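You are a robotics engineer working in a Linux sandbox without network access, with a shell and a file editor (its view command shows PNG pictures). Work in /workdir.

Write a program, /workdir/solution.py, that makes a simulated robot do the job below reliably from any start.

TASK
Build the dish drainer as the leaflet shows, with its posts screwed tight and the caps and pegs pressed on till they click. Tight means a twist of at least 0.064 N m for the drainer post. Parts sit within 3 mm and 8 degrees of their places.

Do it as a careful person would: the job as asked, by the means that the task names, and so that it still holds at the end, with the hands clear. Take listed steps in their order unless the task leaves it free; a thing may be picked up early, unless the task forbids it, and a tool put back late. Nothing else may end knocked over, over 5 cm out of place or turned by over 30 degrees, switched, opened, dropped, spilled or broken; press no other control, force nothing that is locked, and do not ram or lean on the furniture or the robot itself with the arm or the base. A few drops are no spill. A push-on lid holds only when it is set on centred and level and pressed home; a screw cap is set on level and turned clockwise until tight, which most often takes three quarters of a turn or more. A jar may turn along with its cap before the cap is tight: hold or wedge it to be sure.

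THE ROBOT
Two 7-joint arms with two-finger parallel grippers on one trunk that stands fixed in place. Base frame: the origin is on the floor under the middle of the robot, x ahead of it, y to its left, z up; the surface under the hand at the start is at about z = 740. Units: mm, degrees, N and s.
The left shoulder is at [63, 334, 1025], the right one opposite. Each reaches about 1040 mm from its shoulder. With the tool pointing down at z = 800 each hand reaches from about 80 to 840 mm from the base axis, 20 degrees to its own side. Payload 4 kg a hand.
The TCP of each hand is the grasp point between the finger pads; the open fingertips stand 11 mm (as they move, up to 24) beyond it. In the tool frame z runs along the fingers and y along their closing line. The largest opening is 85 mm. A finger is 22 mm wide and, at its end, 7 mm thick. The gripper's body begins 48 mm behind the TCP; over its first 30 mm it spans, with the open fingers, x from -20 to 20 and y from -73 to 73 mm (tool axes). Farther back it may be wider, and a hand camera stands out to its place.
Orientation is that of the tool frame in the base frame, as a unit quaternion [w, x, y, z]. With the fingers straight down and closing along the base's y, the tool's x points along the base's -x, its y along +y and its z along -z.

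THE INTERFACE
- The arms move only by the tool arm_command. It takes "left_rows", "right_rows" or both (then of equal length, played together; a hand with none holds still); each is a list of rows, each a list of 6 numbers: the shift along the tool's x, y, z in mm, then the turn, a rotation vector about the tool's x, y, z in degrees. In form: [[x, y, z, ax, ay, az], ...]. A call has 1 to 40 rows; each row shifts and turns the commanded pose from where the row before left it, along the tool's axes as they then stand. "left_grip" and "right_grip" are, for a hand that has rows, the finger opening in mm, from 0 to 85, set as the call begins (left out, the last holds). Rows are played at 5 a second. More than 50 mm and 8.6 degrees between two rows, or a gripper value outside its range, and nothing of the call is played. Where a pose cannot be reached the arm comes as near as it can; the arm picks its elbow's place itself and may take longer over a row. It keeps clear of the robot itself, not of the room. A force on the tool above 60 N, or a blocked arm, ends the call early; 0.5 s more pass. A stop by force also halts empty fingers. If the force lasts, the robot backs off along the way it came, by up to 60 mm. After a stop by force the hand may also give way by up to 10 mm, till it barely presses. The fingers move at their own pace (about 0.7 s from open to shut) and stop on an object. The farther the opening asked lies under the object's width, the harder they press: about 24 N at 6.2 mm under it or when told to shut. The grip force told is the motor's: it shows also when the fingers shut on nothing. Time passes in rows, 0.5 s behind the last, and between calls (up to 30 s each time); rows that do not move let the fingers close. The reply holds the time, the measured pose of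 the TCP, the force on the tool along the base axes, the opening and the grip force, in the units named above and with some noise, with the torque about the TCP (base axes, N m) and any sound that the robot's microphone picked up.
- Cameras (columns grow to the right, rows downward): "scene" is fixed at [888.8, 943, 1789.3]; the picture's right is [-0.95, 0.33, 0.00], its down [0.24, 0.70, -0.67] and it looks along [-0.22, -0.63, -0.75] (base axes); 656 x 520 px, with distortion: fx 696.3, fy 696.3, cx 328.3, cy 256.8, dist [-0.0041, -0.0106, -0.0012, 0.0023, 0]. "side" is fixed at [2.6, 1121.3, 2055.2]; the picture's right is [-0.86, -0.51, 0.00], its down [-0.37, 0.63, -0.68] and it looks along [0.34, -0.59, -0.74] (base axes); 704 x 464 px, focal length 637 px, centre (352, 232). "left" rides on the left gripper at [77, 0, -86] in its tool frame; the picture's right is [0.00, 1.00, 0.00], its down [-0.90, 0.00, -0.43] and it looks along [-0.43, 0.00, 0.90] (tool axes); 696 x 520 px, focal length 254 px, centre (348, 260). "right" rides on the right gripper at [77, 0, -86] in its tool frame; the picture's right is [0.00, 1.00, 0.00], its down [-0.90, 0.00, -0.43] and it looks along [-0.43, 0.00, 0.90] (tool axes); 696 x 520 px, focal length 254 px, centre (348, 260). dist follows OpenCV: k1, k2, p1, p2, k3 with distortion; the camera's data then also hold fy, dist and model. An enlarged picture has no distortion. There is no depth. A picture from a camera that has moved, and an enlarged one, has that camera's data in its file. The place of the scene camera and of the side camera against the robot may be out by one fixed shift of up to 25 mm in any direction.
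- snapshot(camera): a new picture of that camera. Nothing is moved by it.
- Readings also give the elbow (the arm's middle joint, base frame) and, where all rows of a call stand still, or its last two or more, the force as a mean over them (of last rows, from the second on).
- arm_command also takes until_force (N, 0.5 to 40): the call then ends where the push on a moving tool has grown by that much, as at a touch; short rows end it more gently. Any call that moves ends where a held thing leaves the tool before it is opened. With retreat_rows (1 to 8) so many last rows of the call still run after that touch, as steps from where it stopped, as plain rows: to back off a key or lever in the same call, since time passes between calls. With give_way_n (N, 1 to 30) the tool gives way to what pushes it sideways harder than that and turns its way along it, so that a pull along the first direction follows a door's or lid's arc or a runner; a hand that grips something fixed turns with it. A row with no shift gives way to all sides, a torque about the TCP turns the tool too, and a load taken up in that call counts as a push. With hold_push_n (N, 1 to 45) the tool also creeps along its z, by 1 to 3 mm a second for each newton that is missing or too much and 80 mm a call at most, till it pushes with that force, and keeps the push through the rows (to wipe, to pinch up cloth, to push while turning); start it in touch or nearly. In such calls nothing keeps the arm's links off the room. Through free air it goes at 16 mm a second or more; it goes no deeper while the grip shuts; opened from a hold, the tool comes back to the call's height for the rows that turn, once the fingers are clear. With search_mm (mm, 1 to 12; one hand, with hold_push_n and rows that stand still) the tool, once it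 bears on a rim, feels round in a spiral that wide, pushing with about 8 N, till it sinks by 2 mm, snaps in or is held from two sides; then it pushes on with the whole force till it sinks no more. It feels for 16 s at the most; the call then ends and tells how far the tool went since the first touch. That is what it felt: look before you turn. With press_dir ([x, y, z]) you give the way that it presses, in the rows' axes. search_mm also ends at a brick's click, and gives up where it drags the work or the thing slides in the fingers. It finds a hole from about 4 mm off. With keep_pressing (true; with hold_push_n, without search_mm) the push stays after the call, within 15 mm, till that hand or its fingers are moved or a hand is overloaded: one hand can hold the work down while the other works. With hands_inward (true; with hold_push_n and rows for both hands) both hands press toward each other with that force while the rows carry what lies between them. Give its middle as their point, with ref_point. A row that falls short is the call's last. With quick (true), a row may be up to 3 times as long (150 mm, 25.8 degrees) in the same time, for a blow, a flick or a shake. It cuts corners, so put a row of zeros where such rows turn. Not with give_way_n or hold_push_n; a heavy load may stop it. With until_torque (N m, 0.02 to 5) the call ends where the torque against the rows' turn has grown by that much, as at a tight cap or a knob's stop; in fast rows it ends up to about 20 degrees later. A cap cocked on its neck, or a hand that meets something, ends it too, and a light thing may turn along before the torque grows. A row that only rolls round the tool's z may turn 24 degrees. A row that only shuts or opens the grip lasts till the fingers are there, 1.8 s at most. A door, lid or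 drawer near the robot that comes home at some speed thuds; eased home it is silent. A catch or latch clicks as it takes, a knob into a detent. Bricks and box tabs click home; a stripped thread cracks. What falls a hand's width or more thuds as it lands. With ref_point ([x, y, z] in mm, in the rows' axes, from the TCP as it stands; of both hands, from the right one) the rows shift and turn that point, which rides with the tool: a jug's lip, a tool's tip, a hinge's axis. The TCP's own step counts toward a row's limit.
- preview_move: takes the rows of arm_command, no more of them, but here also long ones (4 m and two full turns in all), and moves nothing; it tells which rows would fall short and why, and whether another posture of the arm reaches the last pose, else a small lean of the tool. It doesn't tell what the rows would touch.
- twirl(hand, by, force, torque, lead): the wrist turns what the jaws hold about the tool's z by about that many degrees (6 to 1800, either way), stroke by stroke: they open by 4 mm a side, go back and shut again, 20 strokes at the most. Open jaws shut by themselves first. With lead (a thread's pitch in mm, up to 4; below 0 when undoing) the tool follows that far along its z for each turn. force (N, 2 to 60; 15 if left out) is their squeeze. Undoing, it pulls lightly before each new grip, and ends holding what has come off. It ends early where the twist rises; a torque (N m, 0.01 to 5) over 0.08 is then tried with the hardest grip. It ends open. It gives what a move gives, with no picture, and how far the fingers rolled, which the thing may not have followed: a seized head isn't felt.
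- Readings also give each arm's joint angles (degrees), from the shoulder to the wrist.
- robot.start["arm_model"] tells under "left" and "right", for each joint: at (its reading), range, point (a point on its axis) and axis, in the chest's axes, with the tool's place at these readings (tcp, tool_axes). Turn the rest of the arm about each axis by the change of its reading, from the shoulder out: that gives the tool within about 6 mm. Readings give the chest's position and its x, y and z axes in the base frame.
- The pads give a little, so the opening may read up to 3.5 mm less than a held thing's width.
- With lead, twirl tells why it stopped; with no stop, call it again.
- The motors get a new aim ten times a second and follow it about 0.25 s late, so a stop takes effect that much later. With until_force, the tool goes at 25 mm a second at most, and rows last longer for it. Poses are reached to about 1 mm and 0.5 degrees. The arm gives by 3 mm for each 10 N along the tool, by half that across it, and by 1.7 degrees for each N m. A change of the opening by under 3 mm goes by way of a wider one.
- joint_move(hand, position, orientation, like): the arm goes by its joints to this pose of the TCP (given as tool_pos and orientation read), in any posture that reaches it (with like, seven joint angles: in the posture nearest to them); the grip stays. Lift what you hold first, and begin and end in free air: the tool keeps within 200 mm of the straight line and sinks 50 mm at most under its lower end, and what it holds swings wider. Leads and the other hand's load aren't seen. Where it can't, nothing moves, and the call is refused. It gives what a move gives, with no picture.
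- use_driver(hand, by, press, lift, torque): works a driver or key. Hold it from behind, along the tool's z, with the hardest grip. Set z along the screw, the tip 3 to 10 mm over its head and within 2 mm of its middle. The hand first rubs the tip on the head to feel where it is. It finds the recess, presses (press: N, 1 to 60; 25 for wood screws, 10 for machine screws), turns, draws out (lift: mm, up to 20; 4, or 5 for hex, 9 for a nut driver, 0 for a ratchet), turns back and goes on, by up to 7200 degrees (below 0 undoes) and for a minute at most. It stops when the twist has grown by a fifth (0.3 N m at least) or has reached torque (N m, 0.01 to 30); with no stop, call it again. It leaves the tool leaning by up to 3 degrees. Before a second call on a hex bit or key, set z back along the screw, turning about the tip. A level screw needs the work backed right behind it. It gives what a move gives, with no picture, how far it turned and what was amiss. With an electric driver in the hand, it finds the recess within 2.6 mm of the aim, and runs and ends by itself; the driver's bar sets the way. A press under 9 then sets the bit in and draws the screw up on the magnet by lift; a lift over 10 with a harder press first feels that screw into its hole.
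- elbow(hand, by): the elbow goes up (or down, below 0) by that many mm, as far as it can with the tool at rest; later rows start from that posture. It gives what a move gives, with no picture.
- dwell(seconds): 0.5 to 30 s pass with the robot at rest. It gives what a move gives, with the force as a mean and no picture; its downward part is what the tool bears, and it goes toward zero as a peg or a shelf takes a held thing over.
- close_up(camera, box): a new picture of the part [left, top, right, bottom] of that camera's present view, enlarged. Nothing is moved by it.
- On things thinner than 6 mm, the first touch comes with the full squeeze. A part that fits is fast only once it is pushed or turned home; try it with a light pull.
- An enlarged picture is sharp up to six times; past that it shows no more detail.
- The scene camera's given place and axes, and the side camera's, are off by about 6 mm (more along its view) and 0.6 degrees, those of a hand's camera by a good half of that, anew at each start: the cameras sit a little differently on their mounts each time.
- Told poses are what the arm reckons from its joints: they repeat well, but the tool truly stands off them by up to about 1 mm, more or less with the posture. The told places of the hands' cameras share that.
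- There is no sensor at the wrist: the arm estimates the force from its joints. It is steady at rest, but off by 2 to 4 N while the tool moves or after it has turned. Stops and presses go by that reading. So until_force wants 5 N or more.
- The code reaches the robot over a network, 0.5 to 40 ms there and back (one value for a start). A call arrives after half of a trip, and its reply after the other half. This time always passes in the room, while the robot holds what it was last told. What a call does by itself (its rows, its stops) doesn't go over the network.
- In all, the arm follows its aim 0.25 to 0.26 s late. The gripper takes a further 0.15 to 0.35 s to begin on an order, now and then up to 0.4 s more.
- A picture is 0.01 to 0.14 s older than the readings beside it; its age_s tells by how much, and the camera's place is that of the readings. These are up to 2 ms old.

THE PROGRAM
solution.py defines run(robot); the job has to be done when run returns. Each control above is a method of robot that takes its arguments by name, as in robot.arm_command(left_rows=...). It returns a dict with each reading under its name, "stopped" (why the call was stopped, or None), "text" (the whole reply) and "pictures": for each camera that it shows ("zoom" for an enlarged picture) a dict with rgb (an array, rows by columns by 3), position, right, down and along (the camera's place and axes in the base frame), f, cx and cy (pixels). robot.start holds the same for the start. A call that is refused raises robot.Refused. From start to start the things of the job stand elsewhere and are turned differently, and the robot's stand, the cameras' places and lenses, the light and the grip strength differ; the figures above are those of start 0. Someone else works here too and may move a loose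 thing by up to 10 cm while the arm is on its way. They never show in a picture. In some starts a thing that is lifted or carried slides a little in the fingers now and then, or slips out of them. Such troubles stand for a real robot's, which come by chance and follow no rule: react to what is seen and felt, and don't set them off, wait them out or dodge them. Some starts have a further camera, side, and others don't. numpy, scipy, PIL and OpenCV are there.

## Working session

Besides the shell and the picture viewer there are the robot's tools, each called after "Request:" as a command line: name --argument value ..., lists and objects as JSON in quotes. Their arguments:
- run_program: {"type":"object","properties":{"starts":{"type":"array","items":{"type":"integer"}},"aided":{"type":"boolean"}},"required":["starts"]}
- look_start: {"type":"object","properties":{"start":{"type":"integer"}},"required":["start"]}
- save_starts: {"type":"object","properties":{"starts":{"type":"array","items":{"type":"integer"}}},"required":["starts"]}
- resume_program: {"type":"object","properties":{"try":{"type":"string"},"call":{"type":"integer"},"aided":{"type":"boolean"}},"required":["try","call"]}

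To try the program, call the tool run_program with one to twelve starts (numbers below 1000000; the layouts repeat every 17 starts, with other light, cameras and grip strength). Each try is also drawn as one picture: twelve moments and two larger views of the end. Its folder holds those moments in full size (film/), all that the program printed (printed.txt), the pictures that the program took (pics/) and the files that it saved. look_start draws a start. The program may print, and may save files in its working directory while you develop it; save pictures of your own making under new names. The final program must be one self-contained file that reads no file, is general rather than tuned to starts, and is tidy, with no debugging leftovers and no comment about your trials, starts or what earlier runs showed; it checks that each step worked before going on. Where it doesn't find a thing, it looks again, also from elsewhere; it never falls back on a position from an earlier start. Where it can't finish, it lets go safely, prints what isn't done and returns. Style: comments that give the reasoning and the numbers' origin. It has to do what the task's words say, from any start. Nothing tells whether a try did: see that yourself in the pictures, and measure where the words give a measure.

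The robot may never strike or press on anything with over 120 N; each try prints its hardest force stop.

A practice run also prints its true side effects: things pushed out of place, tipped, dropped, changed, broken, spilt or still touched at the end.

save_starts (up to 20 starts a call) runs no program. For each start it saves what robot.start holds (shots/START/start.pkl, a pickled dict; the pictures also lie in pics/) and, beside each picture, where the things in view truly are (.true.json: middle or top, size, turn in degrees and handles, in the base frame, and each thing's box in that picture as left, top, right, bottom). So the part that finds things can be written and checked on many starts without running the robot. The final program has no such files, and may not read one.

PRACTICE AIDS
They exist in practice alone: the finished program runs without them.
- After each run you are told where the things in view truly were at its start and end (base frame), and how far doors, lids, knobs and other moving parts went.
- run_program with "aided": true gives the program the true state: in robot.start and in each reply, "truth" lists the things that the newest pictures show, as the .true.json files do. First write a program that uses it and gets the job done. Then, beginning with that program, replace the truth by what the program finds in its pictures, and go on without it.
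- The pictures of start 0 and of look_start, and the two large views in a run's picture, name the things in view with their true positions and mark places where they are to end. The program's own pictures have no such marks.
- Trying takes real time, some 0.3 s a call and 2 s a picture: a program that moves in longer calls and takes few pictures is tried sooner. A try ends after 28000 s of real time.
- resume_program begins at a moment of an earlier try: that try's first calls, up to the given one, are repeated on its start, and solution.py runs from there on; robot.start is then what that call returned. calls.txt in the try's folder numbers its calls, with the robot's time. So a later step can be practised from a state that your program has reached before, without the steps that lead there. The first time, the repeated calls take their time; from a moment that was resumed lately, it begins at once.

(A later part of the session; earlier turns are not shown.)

Request:
run_program --starts '[85,86,87,88,90,92,93,95,96,97,99,101]'

```text
start 85: the program ran to its end; ended at 1267 s after 829 calls; force stops 0; side effects: none; picture: runs/027_start85/film.png
truly, at the start (base frame, mm): drainer base middle [604.0, 0.0, 753.0], turned -11.0 degrees; plate hoop middle [605.0, 424.0, 789.0], turned -90.0 degrees; plate hoop middle [605.0, 382.0, 789.0], turned -90.0 degrees; plate hoop middle [605.0, 340.0, 789.0], turned -90.0 degrees; plate hoop middle [605.0, 298.0, 789.0], turned -90.0 degrees; plate hoop middle [605.0, 256.0, 789.0], turned -90.0 degrees; drainer shelf middle [780.0, -267.0, 757.0], turned -85.0 degrees; cutlery cup middle [406.0, -243.0, 783.0], turned 153.0 degrees; drainer post middle [725.0, 423.0, 812.0], turned -90.0 degrees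; ball cap middle [437.0, 241.0, 751.0], turned 39.0 degrees; drainer post middle [725.0, 368.0, 812.0], turned -90.0 degrees; ball cap middle [640.0, 500.0, 751.0], turned -53.0 degrees; drainer post middle [725.0, 313.0, 812.0], turned -90.0 degrees; ball cap middle [466.0, 450.0, 759.0], turned 72.0 degrees; drainer post middle [725.0, 258.0, 812.0], turned -90.0 degrees; ball cap middle [638.0, 223.0, 759.0], turned -147.0 degrees
truly, at the end (base frame, mm): drainer base middle [603.0, -2.0, 753.0], turned -12.0 degrees; plate hoop middle [469.0, 27.0, 793.0], turned 168.0 degrees; plate hoop middle [499.0, 20.0, 793.0], turned 168.0 degrees; plate hoop middle [529.0, 14.0, 793.0], turned 168.0 degrees; plate hoop middle [562.0, 7.0, 793.0], turned 168.0 degrees; plate hoop middle [592.0, 0.0, 793.0], turned 168.0 degrees; drainer shelf middle [691.0, -20.0, 879.0], turned -12.0 degrees; cutlery cup middle [692.0, -21.0, 853.0], turned 178.0 degrees; drainer post middle [661.0, 76.0, 822.0], turned -117.0 degrees; ball cap middle [757.0, 56.0, 883.0], turned 165.0 degrees; drainer post middle [624.0, -96.0, 822.0], turned -120.0 degrees; ball cap middle [661.0, 76.0, 883.0], turned -93.0 degrees; drainer post middle [757.0, 56.0, 822.0], turned -103.0 degrees; ball cap middle [624.0, -96.0, 883.0], turned -53.0 degrees; drainer post middle [720.0, -117.0, 822.0], turned -72.0 degrees; ball cap middle [720.0, -117.0, 883.0], turned -175.0 degrees
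Setback: the cap is not where it was.
The dish drainer is built.

start 86: the program ran to its end; ended at 1146 s after 769 calls; force stops 0; side effects: none; picture: runs/027_start86/film.png
truly, at the start (base frame, mm): drainer base middle [516.0, -131.0, 753.0], turned -90.0 degrees; plate hoop middle [528.0, 267.0, 789.0], turned -89.0 degrees; plate hoop middle [528.0, 225.0, 789.0], turned -89.0 degrees; plate hoop middle [529.0, 183.0, 789.0], turned -89.0 degrees; plate hoop middle [529.0, 141.0, 789.0], turned -89.0 degrees; plate hoop middle [530.0, 99.0, 789.0], turned -89.0 degrees; drainer shelf middle [490.0, -389.0, 767.0], turned -89.0 degrees; cutlery cup middle [699.0, -485.0, 783.0], turned -131.0 degrees; drainer post middle [648.0, 267.0, 812.0], turned -89.0 degrees; ball cap middle [410.0, 361.0, 751.0], turned 170.0 degrees; drainer post middle [648.0, 212.0, 812.0], turned -89.0 degrees; ball cap middle [489.0, 332.0, 751.0], turned -102.0 degrees; drainer post middle [649.0, 158.0, 812.0], turned -89.0 degrees; ball cap middle [373.0, -162.0, 751.0], turned -19.0 degrees; drainer post middle [650.0, 103.0, 812.0], turned -89.0 degrees; ball cap middle [593.0, 386.0, 751.0], turned 101.0 degrees
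truly, at the end (base frame, mm): drainer base middle [516.0, -134.0, 753.0], turned -91.0 degrees; plate hoop middle [517.0, -122.0, 793.0], turned -91.0 degrees; plate hoop middle [517.0, -91.0, 793.0], turned -91.0 degrees; plate hoop middle [517.0, -58.0, 793.0], turned -91.0 degrees; plate hoop middle [518.0, -27.0, 793.0], turned -91.0 degrees; plate hoop middle [518.0, 4.0, 793.0], turned -91.0 degrees; drainer shelf middle [514.0, -224.0, 879.0], turned -91.0 degrees; cutlery cup middle [515.0, -224.0, 853.0], turned -112.0 degrees; drainer post middle [604.0, -175.0, 822.0], turned -118.0 degrees; ball cap middle [428.0, -173.0, 883.0], turned 124.0 degrees; drainer post middle [428.0, -173.0, 822.0], turned -127.0 degrees; ball cap middle [602.0, -273.0, 883.0], turned -163.0 degrees; drainer post middle [602.0, -273.0, 822.0], turned -124.0 degrees; ball cap middle [426.0, -271.0, 883.0], turned -55.0 degrees; drainer post middle [426.0, -271.0, 822.0], turned -138.0 degrees; ball cap middle [604.0, -175.0, 883.0], turned 53.0 degrees
The dish drainer is built.

start 87: the program ran to its end; ended at 1161 s after 774 calls; force stops 0; side effects: none; picture: runs/027_start87/film.png
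truly, at the start (base frame, mm): drainer base middle [452.0, 68.0, 753.0], turned -89.0 degrees; plate hoop middle [429.0, 464.0, 789.0], turned -90.0 degrees; plate hoop middle [429.0, 422.0, 789.0], turned -90.0 degrees; plate hoop middle [429.0, 380.0, 789.0], turned -90.0 degrees; plate hoop middle [429.0, 338.0, 789.0], turned -90.0 degrees; plate hoop middle [429.0, 296.0, 789.0], turned -90.0 degrees; drainer shelf middle [309.0, -209.0, 761.0], turned 91.0 degrees; cutlery cup middle [421.0, -408.0, 783.0], turned 104.0 degrees; drainer post middle [549.0, 462.0, 812.0], turned -90.0 degrees; ball cap middle [304.0, 525.0, 751.0], turned 108.0 degrees; drainer post middle [549.0, 407.0, 812.0], turned -90.0 degrees; ball cap middle [282.0, 152.0, 751.0], turned 157.0 degrees; drainer post middle [549.0, 352.0, 812.0], turned -90.0 degrees; ball cap middle [281.0, 83.0, 751.0], turned -4.0 degrees; drainer post middle [549.0, 297.0, 812.0], turned -90.0 degrees; ball cap middle [244.0, -45.0, 751.0], turned -113.0 degrees
truly, at the end (base frame, mm): drainer base middle [451.0, 66.0, 753.0], turned -89.0 degrees; plate hoop middle [451.0, 80.0, 793.0], turned -89.0 degrees; plate hoop middle [451.0, 111.0, 793.0], turned -89.0 degrees; plate hoop middle [450.0, 142.0, 793.0], turned -89.0 degrees; plate hoop middle [450.0, 173.0, 793.0], turned -89.0 degrees; plate hoop middle [449.0, 204.0, 793.0], turned -89.0 degrees; drainer shelf middle [453.0, -23.0, 879.0], turned 91.0 degrees; cutlery cup middle [452.0, -23.0, 853.0], turned 146.0 degrees; drainer post middle [540.0, 27.0, 822.0], turned -134.0 degrees; ball cap middle [365.0, -73.0, 883.0], turned -2.0 degrees; drainer post middle [364.0, 25.0, 822.0], turned -143.0 degrees; ball cap middle [541.0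, -71.0, 883.0], turned 109.0 degrees; drainer post middle [541.0, -71.0, 822.0], turned -132.0 degrees; ball cap middle [540.0, 27.0, 883.0], turned 12.0 degrees; drainer post middle [365.0, -73.0, 822.0], turned -144.0 degrees; ball cap middle [364.0, 25.0, 883.0], turned -108.0 degrees
The dish drainer is built.

start 88: the program ran to its end; ended at 1148 s after 780 calls; force stops 0; side effects: none; picture: runs/027_start88/film.png
truly, at the start (base frame, mm): drainer base middle [424.0, -56.0, 753.0], turned -90.0 degrees; plate hoop middle [405.0, 324.0, 789.0], turned -90.0 degrees; plate hoop middle [405.0, 282.0, 789.0], turned -90.0 degrees; plate hoop middle [405.0, 240.0, 789.0], turned -90.0 degrees; plate hoop middle [405.0, 198.0, 789.0], turned -90.0 degrees; plate hoop middle [405.0, 156.0, 789.0], turned -90.0 degrees; drainer shelf middle [429.0, -345.0, 767.0], turned 100.0 degrees; cutlery cup middle [542.0, -563.0, 783.0], turned -175.0 degrees; drainer post middle [525.0, 323.0, 812.0], turned -90.0 degrees; ball cap middle [236.0, 360.0, 751.0], turned -113.0 degrees; drainer post middle [525.0, 268.0, 812.0], turned -90.0 degrees; ball cap middle [362.0, 357.0, 759.0], turned 75.0 degrees; drainer post middle [525.0, 213.0, 812.0], turned -90.0 degrees; ball cap middle [492.0, 208.0, 759.0], turned -145.0 degrees; drainer post middle [525.0, 158.0, 812.0], turned -90.0 degrees; ball cap middle [395.0, 458.0, 751.0], turned 94.0 degrees
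truly, at the end (base frame, mm): drainer base middle [424.0, -55.0, 753.0], turned -89.0 degrees; plate hoop middle [424.0, -41.0, 793.0], turned -89.0 degrees; plate hoop middle [424.0, -10.0, 793.0], turned -89.0 degrees; plate hoop middle [423.0, 21.0, 793.0], turned -89.0 degrees; plate hoop middle [423.0, 52.0, 793.0], turned -89.0 degrees; plate hoop middle [423.0, 83.0, 793.0], turned -89.0 degrees; drainer shelf middle [425.0, -143.0, 879.0], turned 91.0 degrees; cutlery cup middle [426.0, -142.0, 853.0], turned -122.0 degrees; drainer post middle [513.0, -94.0, 822.0], turned -134.0 degrees; ball cap middle [337.0, -96.0, 883.0], turned 169.0 degrees; drainer post middle [337.0, -96.0, 822.0], turned -130.0 degrees; ball cap middle [513.0, -192.0, 883.0], turned 58.0 degrees; drainer post middle [513.0, -192.0, 822.0], turned -115.0 degrees; ball cap middle [337.0, -194.0, 883.0], turned 180.0 degrees; drainer post middle [337.0, -194.0, 822.0], turned -123.0 degrees; ball cap middle [513.0, -94.0, 883.0], turned 39.0 degrees
The dish drainer is built.

start 90: the program ran to its end; ended at 1205 s after 804 calls; force stops 0; side effects: none; picture: runs/027_start90/film.png
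truly, at the start (base frame, mm): drainer base middle [417.0, -124.0, 753.0], turned 87.0 degrees; plate hoop middle [421.0, 261.0, 789.0], turned -90.0 degrees; plate hoop middle [421.0, 219.0, 789.0], turned -90.0 degrees; plate hoop middle [421.0, 177.0, 789.0], turned -90.0 degrees; plate hoop middle [421.0, 135.0, 789.0], turned -90.0 degrees; plate hoop middle [422.0, 93.0, 789.0], turned -90.0 degrees; drainer shelf middle [447.0, -380.0, 767.0], turned -90.0 degrees; cutlery cup middle [257.0, -577.0, 783.0], turned -16.0 degrees; drainer post middle [541.0, 260.0, 812.0], turned -90.0 degrees; ball cap middle [286.0, 341.0, 751.0], turned -115.0 degrees; drainer post middle [541.0, 205.0, 812.0], turned -90.0 degrees; ball cap middle [223.0, 15.0, 751.0], turned 78.0 degrees; drainer post middle [541.0, 150.0, 812.0], turned -90.0 degrees; ball cap middle [270.0, -133.0, 751.0], turned 20.0 degrees; drainer post middle [542.0, 95.0, 812.0], turned -90.0 degrees; ball cap middle [331.0, 279.0, 759.0], turned 25.0 degrees
truly, at the end (base frame, mm): drainer base middle [418.0, -123.0, 753.0], turned 87.0 degrees; plate hoop middle [417.0, -139.0, 793.0], turned -93.0 degrees; plate hoop middle [416.0, -167.0, 793.0], turned -93.0 degrees; plate hoop middle [414.0, -201.0, 793.0], turned -93.0 degrees; plate hoop middle [412.0, -232.0, 793.0], turned -93.0 degrees; plate hoop middle [411.0, -261.0, 793.0], turned -93.0 degrees; drainer shelf middle [423.0, -34.0, 879.0], turned -93.0 degrees; cutlery cup middle [424.0, -34.0, 853.0], turned 68.0 degrees; drainer post middle [514.0, 10.0, 822.0], turned -110.0 degrees; ball cap middle [333.0, -78.0, 883.0], turned -93.0 degrees; drainer post middle [338.0, 20.0, 822.0], turned -116.0 degrees; ball cap middle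 [338.0, 20.0, 883.0], turned 61.0 degrees; drainer post middle [508.0, -87.0, 822.0], turned -105.0 degrees; ball cap middle [513.0, 10.0, 883.0], turned 98.0 degrees; drainer post middle [333.0, -78.0, 822.0], turned -30.0 degrees; ball cap middle [508.0, -87.0, 883.0], turned -50.0 degrees
Setback: the left hand stopped in row 9 (left hand): the held thing left the tool; the commanded pose is now the measured one.
The dish drainer is built.

start 92: the program ran to its end; ended at 1151 s after 783 calls; force stops 0; side effects: none; picture: runs/027_start92/film.png
truly, at the start (base frame, mm): drainer base middle [402.0, 106.0, 753.0], turned -178.0 degrees; plate hoop middle [405.0, 474.0, 789.0], turned -90.0 degrees; plate hoop middle [405.0, 432.0, 789.0], turned -90.0 degrees; plate hoop middle [405.0, 390.0, 789.0], turned -90.0 degrees; plate hoop middle [405.0, 348.0, 789.0], turned -90.0 degrees; plate hoop middle [405.0, 306.0, 789.0], turned -90.0 degrees; drainer shelf middle [411.0, -123.0, 763.0], turned 90.0 degrees; cutlery cup middle [344.0, -386.0, 783.0], turned 110.0 degrees; drainer post middle [525.0, 473.0, 812.0], turned -90.0 degrees; ball cap middle [568.0, 530.0, 749.0], turned -20.0 degrees; drainer post middle [525.0, 418.0, 812.0], turned -90.0 degrees; ball cap middle [631.0, 524.0, 751.0], turned -5.0 degrees; drainer post middle [525.0, 363.0, 812.0], turned -90.0 degrees; ball cap middle [428.0, 249.0, 751.0], turned -167.0 degrees; drainer post middle [525.0, 308.0, 812.0], turned -90.0 degrees; ball cap middle [315.0, 574.0, 751.0], turned 25.0 degrees
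truly, at the end (base frame, mm): drainer base middle [400.0, 106.0, 753.0], turned -178.0 degrees; plate hoop middle [414.0, 107.0, 793.0], turned -178.0 degrees; plate hoop middle [445.0, 107.0, 793.0], turned -178.0 degrees; plate hoop middle [476.0, 108.0, 793.0], turned -178.0 degrees; plate hoop middle [507.0, 109.0, 793.0], turned -178.0 degrees; plate hoop middle [538.0, 110.0, 793.0], turned -178.0 degrees; drainer shelf middle [312.0, 104.0, 879.0], turned -178.0 degrees; cutlery cup middle [311.0, 104.0, 853.0], turned 176.0 degrees; drainer post middle [259.0, 189.0, 822.0], turned -135.0 degrees; ball cap middle [265.0, 14.0, 883.0], turned 136.0 degrees; drainer post middle [265.0, 14.0, 822.0], turned -158.0 degrees; ball cap middle [259.0, 189.0, 883.0], turned -44.0 degrees; drainer post middle [357.0, 192.0, 822.0], turned -113.0 degrees; ball cap middle [362.0, 17.0, 883.0], turned 157.0 degrees; drainer post middle [362.0, 17.0, 822.0], turned -123.0 degrees; ball cap middle [357.0, 192.0, 883.0], turned -30.0 degrees
The dish drainer is built.

start 93: the program ran to its end; ended at 1302 s after 903 calls; force stops 0; side effects: none; picture: runs/027_start93/film.png
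truly, at the start (base frame, mm): drainer base middle [455.0, 115.0, 753.0], turned 179.0 degrees; plate hoop middle [461.0, 467.0, 789.0], turned -91.0 degrees; plate hoop middle [460.0, 425.0, 789.0], turned -91.0 degrees; plate hoop middle [459.0, 383.0, 789.0], turned -91.0 degrees; plate hoop middle [458.0, 341.0, 789.0], turned -91.0 degrees; plate hoop middle [457.0, 299.0, 789.0], turned -91.0 degrees; drainer shelf middle [418.0, -80.0, 760.0], turned 89.0 degrees; cutlery cup middle [490.0, -332.0, 791.0], turned 177.0 degrees; drainer post middle [581.0, 462.0, 812.0], turned -91.0 degrees; ball cap middle [566.0, 520.0, 751.0], turned -49.0 degrees; drainer post middle [580.0, 407.0, 812.0], turned -91.0 degrees; ball cap middle [540.0, 441.0, 759.0], turned -176.0 degrees; drainer post middle [578.0, 352.0, 812.0], turned -91.0 degrees; ball cap middle [483.0, 555.0, 751.0], turned -73.0 degrees; drainer post middle [577.0, 297.0, 812.0], turned -91.0 degrees; ball cap middle [389.0, 490.0, 759.0], turned 9.0 degrees
truly, at the end (base frame, mm): drainer base middle [454.0, 114.0, 753.0], turned 179.0 degrees; plate hoop middle [470.0, 113.0, 793.0], turned 179.0 degrees; plate hoop middle [499.0, 113.0, 793.0], turned 179.0 degrees; plate hoop middle [533.0, 112.0, 793.0], turned 179.0 degrees; plate hoop middle [564.0, 112.0, 793.0], turned 179.0 degrees; plate hoop middle [592.0, 112.0, 793.0], turned 179.0 degrees; drainer shelf middle [365.0, 114.0, 879.0], turned 179.0 degrees; cutlery cup middle [366.0, 115.0, 853.0], turned -130.0 degrees; drainer post middle [317.0, 203.0, 822.0], turned -128.0 degrees; ball cap middle [415.0, 202.0, 883.0], turned -83.0 degrees; drainer post middle [315.0, 27.0, 822.0], turned -140.0 degrees; ball cap middle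 [317.0, 203.0, 883.0], turned 28.0 degrees; drainer post middle [415.0, 202.0, 822.0], turned -111.0 degrees; ball cap middle [315.0, 27.0, 883.0], turned -179.0 degrees; drainer post middle [413.0, 26.0, 822.0], turned -129.0 degrees; ball cap middle [413.0, 26.0, 883.0], turned -64.0 degrees
Setback: the right hand stopped in row 3 (right hand): the held thing left the tool; the commanded pose is now the measured one.
Setback: the left hand stopped in row 15 (left hand): the held thing left the tool; the commanded pose is now the measured one.
Setback: the left hand stopped in row 7 (left hand): the held thing left the tool; the commanded pose is now the measured one.
The dish drainer is built.

start 95: the program ran to its end; ended at 1202 s after 808 calls; force stops 0; side effects: none; picture: runs/027_start95/film.png
truly, at the start (base frame, mm): drainer base middle [614.0, -123.0, 753.0], turned -86.0 degrees; plate hoop middle [555.0, 274.0, 789.0], turned -90.0 degrees; plate hoop middle [555.0, 232.0, 789.0], turned -90.0 degrees; plate hoop middle [555.0, 190.0, 789.0], turned -90.0 degrees; plate hoop middle [555.0, 148.0, 789.0], turned -90.0 degrees; plate hoop middle [555.0, 106.0, 789.0], turned -90.0 degrees; drainer shelf middle [681.0, -540.0, 759.0], turned -23.0 degrees; cutlery cup middle [403.0, -411.0, 783.0], turned 75.0 degrees; drainer post middle [675.0, 273.0, 812.0], turned -90.0 degrees; ball cap middle [565.0, 395.0, 751.0], turned 129.0 degrees; drainer post middle [675.0, 218.0, 812.0], turned -90.0 degrees; ball cap middle [659.0, 404.0, 751.0], turned 143.0 degrees; drainer post middle [675.0, 163.0, 812.0], turned -90.0 degrees; ball cap middle [441.0, -2.0, 751.0], turned 142.0 degrees; drainer post middle [675.0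, 108.0, 812.0], turned -90.0 degrees; ball cap middle [708.0, 162.0, 759.0], turned -72.0 degrees
truly, at the end (base frame, mm): drainer base middle [614.0, -125.0, 753.0], turned -86.0 degrees; plate hoop middle [613.0, -111.0, 793.0], turned -86.0 degrees; plate hoop middle [611.0, -80.0, 793.0], turned -86.0 degrees; plate hoop middle [609.0, -49.0, 793.0], turned -86.0 degrees; plate hoop middle [607.0, -21.0, 793.0], turned -86.0 degrees; plate hoop middle [605.0, 10.0, 793.0], turned -86.0 degrees; drainer shelf middle [620.0, -214.0, 879.0], turned -86.0 degrees; cutlery cup middle [620.0, -214.0, 853.0], turned 100.0 degrees; drainer post middle [705.0, -159.0, 822.0], turned -117.0 degrees; ball cap middle [705.0, -159.0, 883.0], turned 73.0 degrees; drainer post middle [529.0, -171.0, 822.0], turned -124.0 degrees; ball cap middle [529.0, -171.0, 883.0], turned 64.0 degrees; drainer post middle [711.0, -256.0, 822.0], turned -117.0 degrees; ball cap middle [536.0, -269.0, 883.0], turned 113.0 degrees; drainer post middle [536.0, -269.0, 822.0], turned -127.0 degrees; ball cap middle [711.0, -256.0, 883.0], turned -99.0 degrees
Setback: the cap is not where it was.
The dish drainer is built.

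start 96: the program ran to its end; ended at 1164 s after 788 calls; force stops 0; side effects: none; picture: runs/027_start96/film.png
truly, at the start (base frame, mm): drainer base middle [524.0, -18.0, 753.0], turned -93.0 degrees; plate hoop middle [505.0, 374.0, 789.0], turned -90.0 degrees; plate hoop middle [505.0, 332.0, 789.0], turned -90.0 degrees; plate hoop middle [505.0, 290.0, 789.0], turned -90.0 degrees; plate hoop middle [505.0, 248.0, 789.0], turned -90.0 degrees; plate hoop middle [505.0, 206.0, 789.0], turned -90.0 degrees; drainer shelf middle [489.0, -287.0, 767.0], turned -85.0 degrees; cutlery cup middle [762.0, -353.0, 783.0], turned -12.0 degrees; drainer post middle [625.0, 372.0, 812.0], turned -90.0 degrees; ball cap middle [331.0, 98.0, 751.0], turned 135.0 degrees; drainer post middle [625.0, 317.0, 812.0], turned -90.0 degrees; ball cap middle [582.0, 194.0, 759.0], turned 176.0 degrees; drainer post middle [625.0, 262.0, 812.0], turned -90.0 degrees; ball cap middle [386.0, 352.0, 759.0], turned 146.0 degrees; drainer post middle [625.0, 207.0, 812.0], turned -90.0 degrees; ball cap middle [371.0, -61.0, 751.0], turned 92.0 degrees
truly, at the end (base frame, mm): drainer base middle [525.0, -17.0, 753.0], turned -92.0 degrees; plate hoop middle [526.0, -1.0, 793.0], turned -92.0 degrees; plate hoop middle [527.0, 27.0, 793.0], turned -93.0 degrees; plate hoop middle [529.0, 61.0, 793.0], turned -92.0 degrees; plate hoop middle [530.0, 89.0, 793.0], turned -93.0 degrees; plate hoop middle [531.0, 120.0, 793.0], turned -93.0 degrees; drainer shelf middle [522.0, -105.0, 879.0], turned -92.0 degrees; cutlery cup middle [522.0, -106.0, 853.0], turned 11.0 degrees; drainer post middle [612.0, -61.0, 822.0], turned -129.0 degrees;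 ball cap middle [436.0, -53.0, 883.0], turned 103.0 degrees; drainer post middle [436.0, -53.0, 822.0], turned -124.0 degrees; ball cap middle [607.0, -159.0, 883.0], turned 12.0 degrees; drainer post middle [607.0, -159.0, 822.0], turned -107.0 degrees; ball cap middle [432.0, -151.0, 883.0], turned 94.0 degrees; drainer post middle [432.0, -151.0, 822.0], turned -133.0 degrees; ball cap middle [612.0, -61.0, 883.0], turned 28.0 degrees
The dish drainer is built.

start 97: the program ran to its end; ended at 1141 s after 766 calls; force stops 0; side effects: none; picture: runs/027_start97/film.png
truly, at the start (base frame, mm): drainer base middle [497.0, 39.0, 753.0], turned -91.0 degrees; plate hoop middle [455.0, 424.0, 789.0], turned -90.0 degrees; plate hoop middle [455.0, 382.0, 789.0], turned -90.0 degrees; plate hoop middle [455.0, 340.0, 789.0], turned -90.0 degrees; plate hoop middle [455.0, 298.0, 789.0], turned -90.0 degrees; plate hoop middle [455.0, 256.0, 789.0], turned -90.0 degrees; drainer shelf middle [460.0, -267.0, 767.0], turned -94.0 degrees; cutlery cup middle [730.0, -417.0, 783.0], turned 88.0 degrees; drainer post middle [575.0, 423.0, 812.0], turned -90.0 degrees; ball cap middle [692.0, 290.0, 751.0], turned 103.0 degrees; drainer post middle [575.0, 368.0, 812.0], turned -90.0 degrees; ball cap middle [540.0, 389.0, 759.0], turned 79.0 degrees; drainer post middle [575.0, 313.0, 812.0], turned -90.0 degrees; ball cap middle [325.0, 516.0, 751.0], turned -39.0 degrees; drainer post middle [575.0, 258.0, 812.0], turned -90.0 degrees; ball cap middle [292.0, 419.0, 751.0], turned -113.0 degrees
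truly, at the end (base frame, mm): drainer base middle [496.0, 39.0, 753.0], turned -91.0 degrees; plate hoop middle [497.0, 53.0, 793.0], turned -91.0 degrees; plate hoop middle [497.0, 84.0, 793.0], turned -91.0 degrees; plate hoop middle [498.0, 115.0, 793.0], turned -91.0 degrees; plate hoop middle [499.0, 146.0, 793.0], turned -91.0 degrees; plate hoop middle [500.0, 177.0, 793.0], turned -91.0 degrees; drainer shelf middle [495.0, -49.0, 879.0], turned -92.0 degrees; cutlery cup middle [495.0, -49.0, 853.0], turned 128.0 degrees; drainer post middle [583.0, -3.0, 822.0], turned -121.0 degrees; ball cap middle [405.0, -97.0, 883.0], turned 73.0 degrees; drainer post middle [407.0, 1.0, 822.0], turned -134.0 degrees; ball cap middle [581.0, -101.0, 883.0], turned 92.0 degrees; drainer post middle [581.0, -101.0, 822.0], turned -118.0 degrees; ball cap middle [583.0, -3.0, 883.0], turned -155.0 degrees; drainer post middle [405.0, -97.0, 822.0], turned -131.0 degrees; ball cap middle [407.0, 1.0, 883.0], turned -86.0 degrees
The dish drainer is built.

start 99: the program ran to its end; ended at 1297 s after 863 calls; force stops 0; side effects: none; picture: runs/027_start99/film.png
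truly, at the start (base frame, mm): drainer base middle [498.0, -119.0, 753.0], turned -92.0 degrees; plate hoop middle [455.0, 274.0, 789.0], turned -90.0 degrees; plate hoop middle [455.0, 232.0, 789.0], turned -90.0 degrees; plate hoop middle [455.0, 190.0, 789.0], turned -90.0 degrees; plate hoop middle [455.0, 148.0, 789.0], turned -90.0 degrees; plate hoop middle [455.0, 106.0, 789.0], turned -90.0 degrees; drainer shelf middle [600.0, -467.0, 760.0], turned -158.0 degrees; cutlery cup middle [348.0, -640.0, 783.0], turned -115.0 degrees; drainer post middle [575.0, 273.0, 812.0], turned -90.0 degrees; ball cap middle [424.0, 71.0, 759.0], turned 111.0 degrees; drainer post middle [575.0, 218.0, 812.0], turned -90.0 degrees; ball cap middle [611.0, 229.0, 759.0], turned 86.0 degrees; drainer post middle [575.0, 163.0, 812.0], turned -90.0 degrees; ball cap middle [532.0, 262.0, 759.0], turned 129.0 degrees; drainer post middle [575.0, 108.0, 812.0], turned -90.0 degrees; ball cap middle [639.0, 181.0, 749.0], turned 179.0 degrees
truly, at the end (base frame, mm): drainer base middle [502.0, -116.0, 753.0], turned -92.0 degrees; plate hoop middle [502.0, -105.0, 793.0], turned -92.0 degrees; plate hoop middle [503.0, -71.0, 793.0], turned -92.0 degrees; plate hoop middle [504.0, -40.0, 793.0], turned -92.0 degrees; plate hoop middle [505.0, -9.0, 793.0], turned -91.0 degrees; plate hoop middle [506.0, 22.0, 793.0], turned -92.0 degrees; drainer shelf middle [499.0, -205.0, 879.0], turned -91.0 degrees; cutlery cup middle [348.0, -640.0, 783.0], turned -115.0 degrees; drainer post middle [589.0, -159.0, 822.0], turned -119.0 degrees; ball cap middle [410.0, -252.0, 883.0], turned 112.0 degrees; drainer post middle [413.0, -154.0, 822.0], turned -121.0 degrees; ball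 cap middle [586.0, -257.0, 883.0], turned 46.0 degrees; drainer post middle [586.0, -257.0, 822.0], turned -116.0 degrees; ball cap middle [413.0, -154.0, 883.0], turned 133.0 degrees; drainer post middle [410.0, -252.0, 822.0], turned -141.0 degrees; ball cap middle [442.0, -123.0, 761.0], turned 126.0 degrees
Setback: the left hand stopped in row 18 (left hand): the held thing left the tool; the commanded pose is now the measured one.
Setback: the fingers can't get at the cap.
Setback: the fingers can't get at the cap.
Setback: the fingers can't get at the cap.
Setback: the fingers can't get at the cap.
Setback: the fingers can't get at the cap.
Setback: the fingers can't get at the cap.
Setback: the fingers can't get at the cap.
Setback: the fingers can't get at the cap.
Not done: cap 4, peg 1, peg 2, cup 1, making sure of the clicks.

start 101: the program ran to its end; ended at 1420 s after 954 calls; force stops 0; side effects: none; picture: runs/027_start101/film.png
truly, at the start (base frame, mm): drainer base middle [535.0, -20.0, 753.0], turned -90.0 degrees; plate hoop middle [505.0, 374.0, 789.0], turned -90.0 degrees; plate hoop middle [505.0, 332.0, 789.0], turned -90.0 degrees; plate hoop middle [505.0, 290.0, 789.0], turned -90.0 degrees; plate hoop middle [505.0, 248.0, 789.0], turned -90.0 degrees; plate hoop middle [505.0, 206.0, 789.0], turned -90.0 degrees; drainer shelf middle [501.0, -320.0, 767.0], turned -98.0 degrees; cutlery cup middle [778.0, -449.0, 783.0], turned 123.0 degrees; drainer post middle [625.0, 373.0, 812.0], turned -90.0 degrees; ball cap middle [461.0, 155.0, 749.0], turned -3.0 degrees; drainer post middle [625.0, 318.0, 812.0], turned -90.0 degrees; ball cap middle [334.0, 225.0, 749.0], turned 90.0 degrees; drainer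 post middle [625.0, 263.0, 812.0], turned -90.0 degrees; ball cap middle [395.0, 99.0, 751.0], turned 148.0 degrees; drainer post middle [625.0, 208.0, 812.0], turned -90.0 degrees; ball cap middle [357.0, -5.0, 751.0], turned -158.0 degrees
truly, at the end (base frame, mm): drainer base middle [534.0, -21.0, 753.0], turned -91.0 degrees; plate hoop middle [534.0, -7.0, 793.0], turned -91.0 degrees; plate hoop middle [534.0, 24.0, 793.0], turned -91.0 degrees; plate hoop middle [535.0, 55.0, 793.0], turned -91.0 degrees; plate hoop middle [534.0, 86.0, 793.0], turned -91.0 degrees; plate hoop middle [535.0, 118.0, 793.0], turned -91.0 degrees; drainer shelf middle [532.0, -111.0, 879.0], turned -91.0 degrees; cutlery cup middle [533.0, -112.0, 853.0], turned 154.0 degrees; drainer post middle [621.0, -62.0, 822.0], turned -122.0 degrees; ball cap middle [444.0, -158.0, 883.0], turned 90.0 degrees; drainer post middle [445.0, -60.0, 822.0], turned -136.0 degrees; ball cap middle [620.0, -160.0, 883.0], turned -166.0 degrees; drainer post middle [620.0, -160.0, 822.0], turned -123.0 degrees; ball cap middle [445.0, -60.0, 883.0], turned 142.0 degrees; drainer post middle [444.0, -158.0, 822.0], turned -128.0 degrees; ball cap middle [621.0, -62.0, 883.0], turned 152.0 degrees
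Setback: the cap still lies awkwardly.
Setback: the drainer is not where it was.
The dish drainer is built.
```

View /workdir/runs/027_start99/film.png

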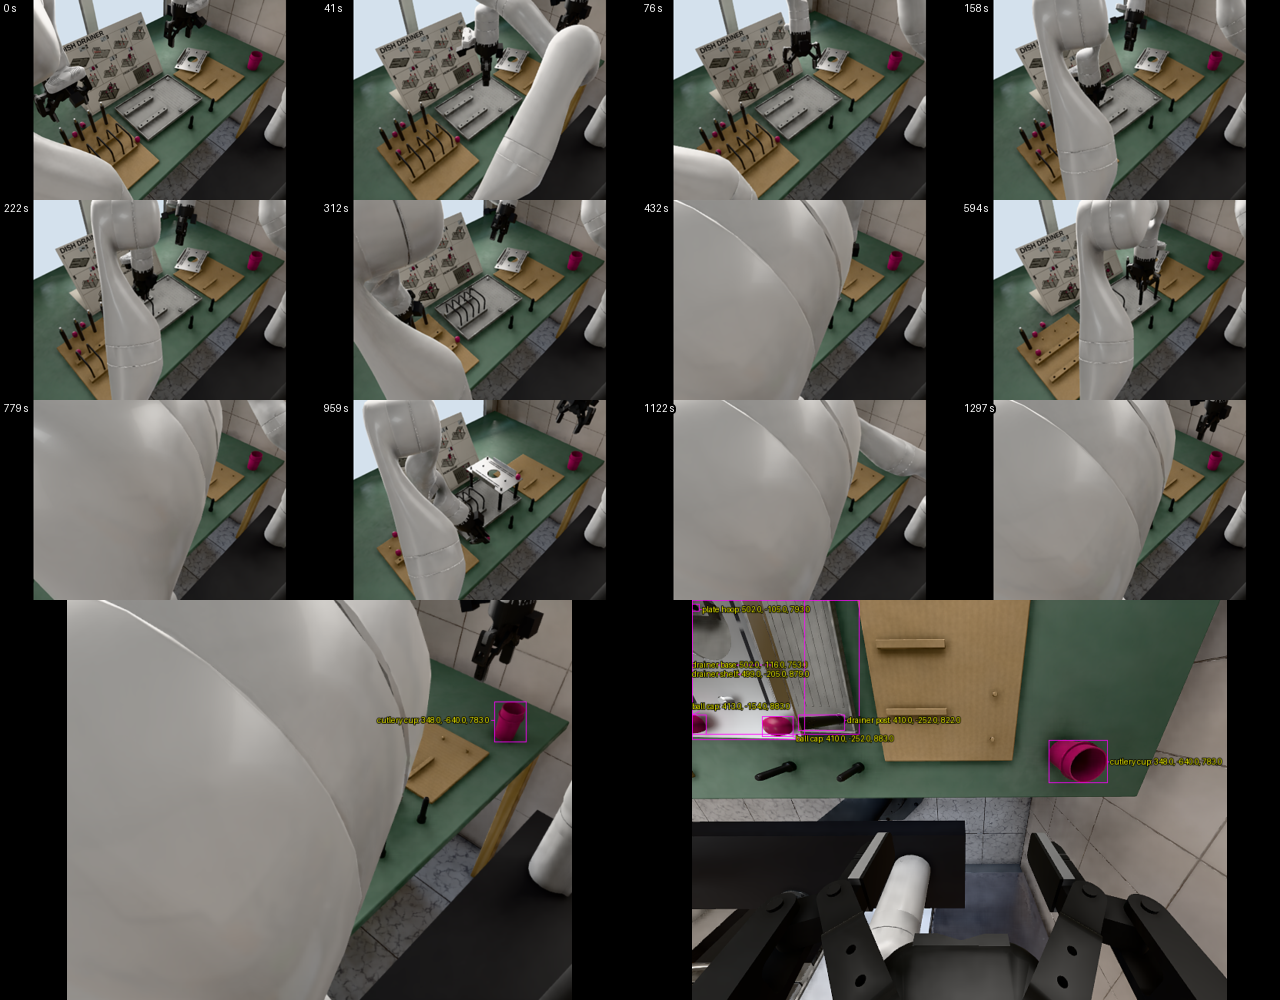

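```bash
cd /workdir; ls runs/027_start101/pics | wc -l; ls runs/027_start101/pics | tail -5; sed -n 560,800p runs/027_start101/calls.txt | cut -c1-130 | head -20; grep -n -E "install cap|plan |PRINT|examine (True|False)" runs/026_start84/log.txt | awk '/install cap/{p=1} p' | cut -c1-260
```

```text
440
987_zoom.png
990_zoom.json
990_zoom.png
999_right.json
999_right.png
560 862.9 s snapshot
561 862.9 s close_up
562 862.9 s close_up
563 865.7 s arm_command
564 867.6 s arm_command
565 867.6 s close_up
566 868.9 s arm_command
567 870.0 s arm_command
568 870.0 s close_up
569 877.4 s arm_command
570 879.1 s arm_command
571 881.4 s arm_command
572 881.5 s close_up
573 883.4 s arm_command
574 884.7 s arm_command
575 886.2 s arm_command
576 887.3 s arm_command
577 889.4 s arm_command
578 891.1 s arm_command
579 892.8 s arm_command
815: 563  867.0 ==== install cap 10 real 1496
825: 569  874.1   > examine True cap c[356.8  -4.9 750.8] lean 0 yaw 5 
827: 569  874.1   > plan ('right', np.float64(1.6), True, '[356.8  -4.9 766.7] y-164 t[-0. -0.]', '[ 0.  -0.  26.8] [179.1  18.   -0. ]', 20) 0s
854: 591  911.1 ==== install cap 11 real 1571
865: 599  919.4   > examine True cap c[395.1  98.8 750.8] lean 0 yaw 177 
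867: 599  919.4   > plan ('left', np.float64(1.5), True, '[395.1  98.8 766.8] y163 t[-0.  0.]', '[ 0.   0.  26.8] [ 21.8 178.7  -0. ]', 20) 0s
893: 620  946.6 ==== install cap 12 real 1632
903: 626  952.2   > examine True cap c[460.8 155.4 749.7] lean 90 yaw 72 
905: 626  952.2   > plan ('right', np.float64(18.9), '[370.3  -7.7 749.8] [-35.2  84.9  35.2]', '[460.6 153.3 770.5] y-93 t[-0.  0.]', '[20.8  0.  13. ] [ 127.3    0.  -127.3]', 20) 3s
935: 652  996.6   > examine True cap c[379.2  -3.  749.5] lean 90 yaw 46 
936: 652  996.6   > plan ('right', np.float64(11.7), '[370.3  -7.7 749.8] [-35.2  84.9  35.2]', '[376.1  -0.  765.7] y-44 t[-11. -11.]', '[16.2 -4.3 10.7] [ 61.5 -80.2 -80.2]', 20) 3s
960: 672 1029.5   > examine True cap c[375.1   0.8 749.5] lean 90 yaw -149 
961: 672 1029.5   > plan ('left', np.float64(27.3), True, '[383.3   9.  768.3] y45 t[-25.  25.]', '[18.8  0.  22.5] [159.7   0.  -83.1]', 20) 1s
996: 699 1079.2 ==== install cap 13 real 1850
1006: 705 1085.4   > examine True cap c[334.9 224.3 749.5] lean 90 yaw 33 
1008: 705 1085.4   > plan ('right', np.float64(15.9), '[370.3  -7.7 749.8] [-35.2  84.9  35.2]', '[332.8 224.3 770.4] y1 t[-0.  0.]', '[20.8 -0.  13. ] [ -0. -90.  -0.]', 20) 5s
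1040: 733 1130.4   > examine True cap c[380.   -1.5 749.7] lean 90 yaw -123 
1041: 733 1130.4   > plan ('right', np.float64(11.0), '[370.3  -7.7 749.8] [-35.2  84.9  35.2]', '[377.8   3.8 769.8] y-136 t[-11. -11.]', '[20.1 -5.4 13. ] [-11.8 -89.4 -11.8]', 20) 4s
1063: 751 1157.4   > examine True cap c[378.1   0.3 749.6] lean 90 yaw -129 
1064: 751 1157.4   > plan ('right', np.float64(10.9), '[370.3  -7.7 749.8] [-35.2  84.9  35.2]', '[378.    0.1 766.3] y-46 t[ 0. -0.]', '[16.7 -0.  10.8] [ 69.3 -69.3 -69.3]', 20) 4s
1086: 769 1185.4   > examine True cap c[377.2  -0.4 749.6] lean 90 yaw -141 
1087: 769 1185.4   > plan ('left', np.float64(28.6), True, '[387.1   9.6 766.7] y45 t[-25.  25.]', '[17.1  0.  24.9] [159.7   0.  -83.1]', 20) 2s
1133: 804 1247.9   > examine True peg c[ 649.3 -270.9  775.4] lean 0 yaw 133 
1135: 804 1247.9   > plan ('right', np.float64(1.2), True, '[ 649.4 -270.9  797. ] y-109 t[-0.  0.]', '[ 0.  0. 57.] [-153.9   93.4    0. ]', 20) 0s
1183: 841 1291.3   > examine True peg c[370.1 -96.7 775.5] lean 0 yaw 151 
1185: 841 1291.3   > plan ('left', np.float64(1.6), True, '[368.6 -97.4 797. ] y25 t[ 4. -9.]', '[ 0.9  1.3 56.9] [156.   79.2 -13.6]', 20) 0s
1223: 871 1330.8   > examine True cup c[ 778.2 -448.8  782.9] lean 0 yaw -99 
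1225: 871 1330.8   > plan ('right', np.float64(2.9), True, '[ 776.2 -449.3  827.5] y-168 t[  2. -10.]', '[ 0.7 -1.9 87.6] [ -97.2 -141.4   -8.5]', 20) 0s
1260: 896 1367.5 PRINT The dish drainer is built.
1261: 896 1367.5 PRINT end t 1368 real 2349 calls 896
```

```bash
cd /workdir; cmp solution.py tmp/solution_027.py && echo same; wc -l solution.py src/*.py; diff -rq src tmp/src_027; ls; ls -d */ | head -50
```

```text
same
  2410 solution.py
   244 src/a_shapes.py
   517 src/b_vision.py
   529 src/c_plan.py
   167 src/d_arms.py
   437 src/e_bench.py
   516 src/f_job.py
  4820 total
build.sh
dev
mk.sh
pics
runs
shots
solution.py
src
start0
tmp
dev/
pics/
runs/
shots/
src/
start0/
tmp/
```

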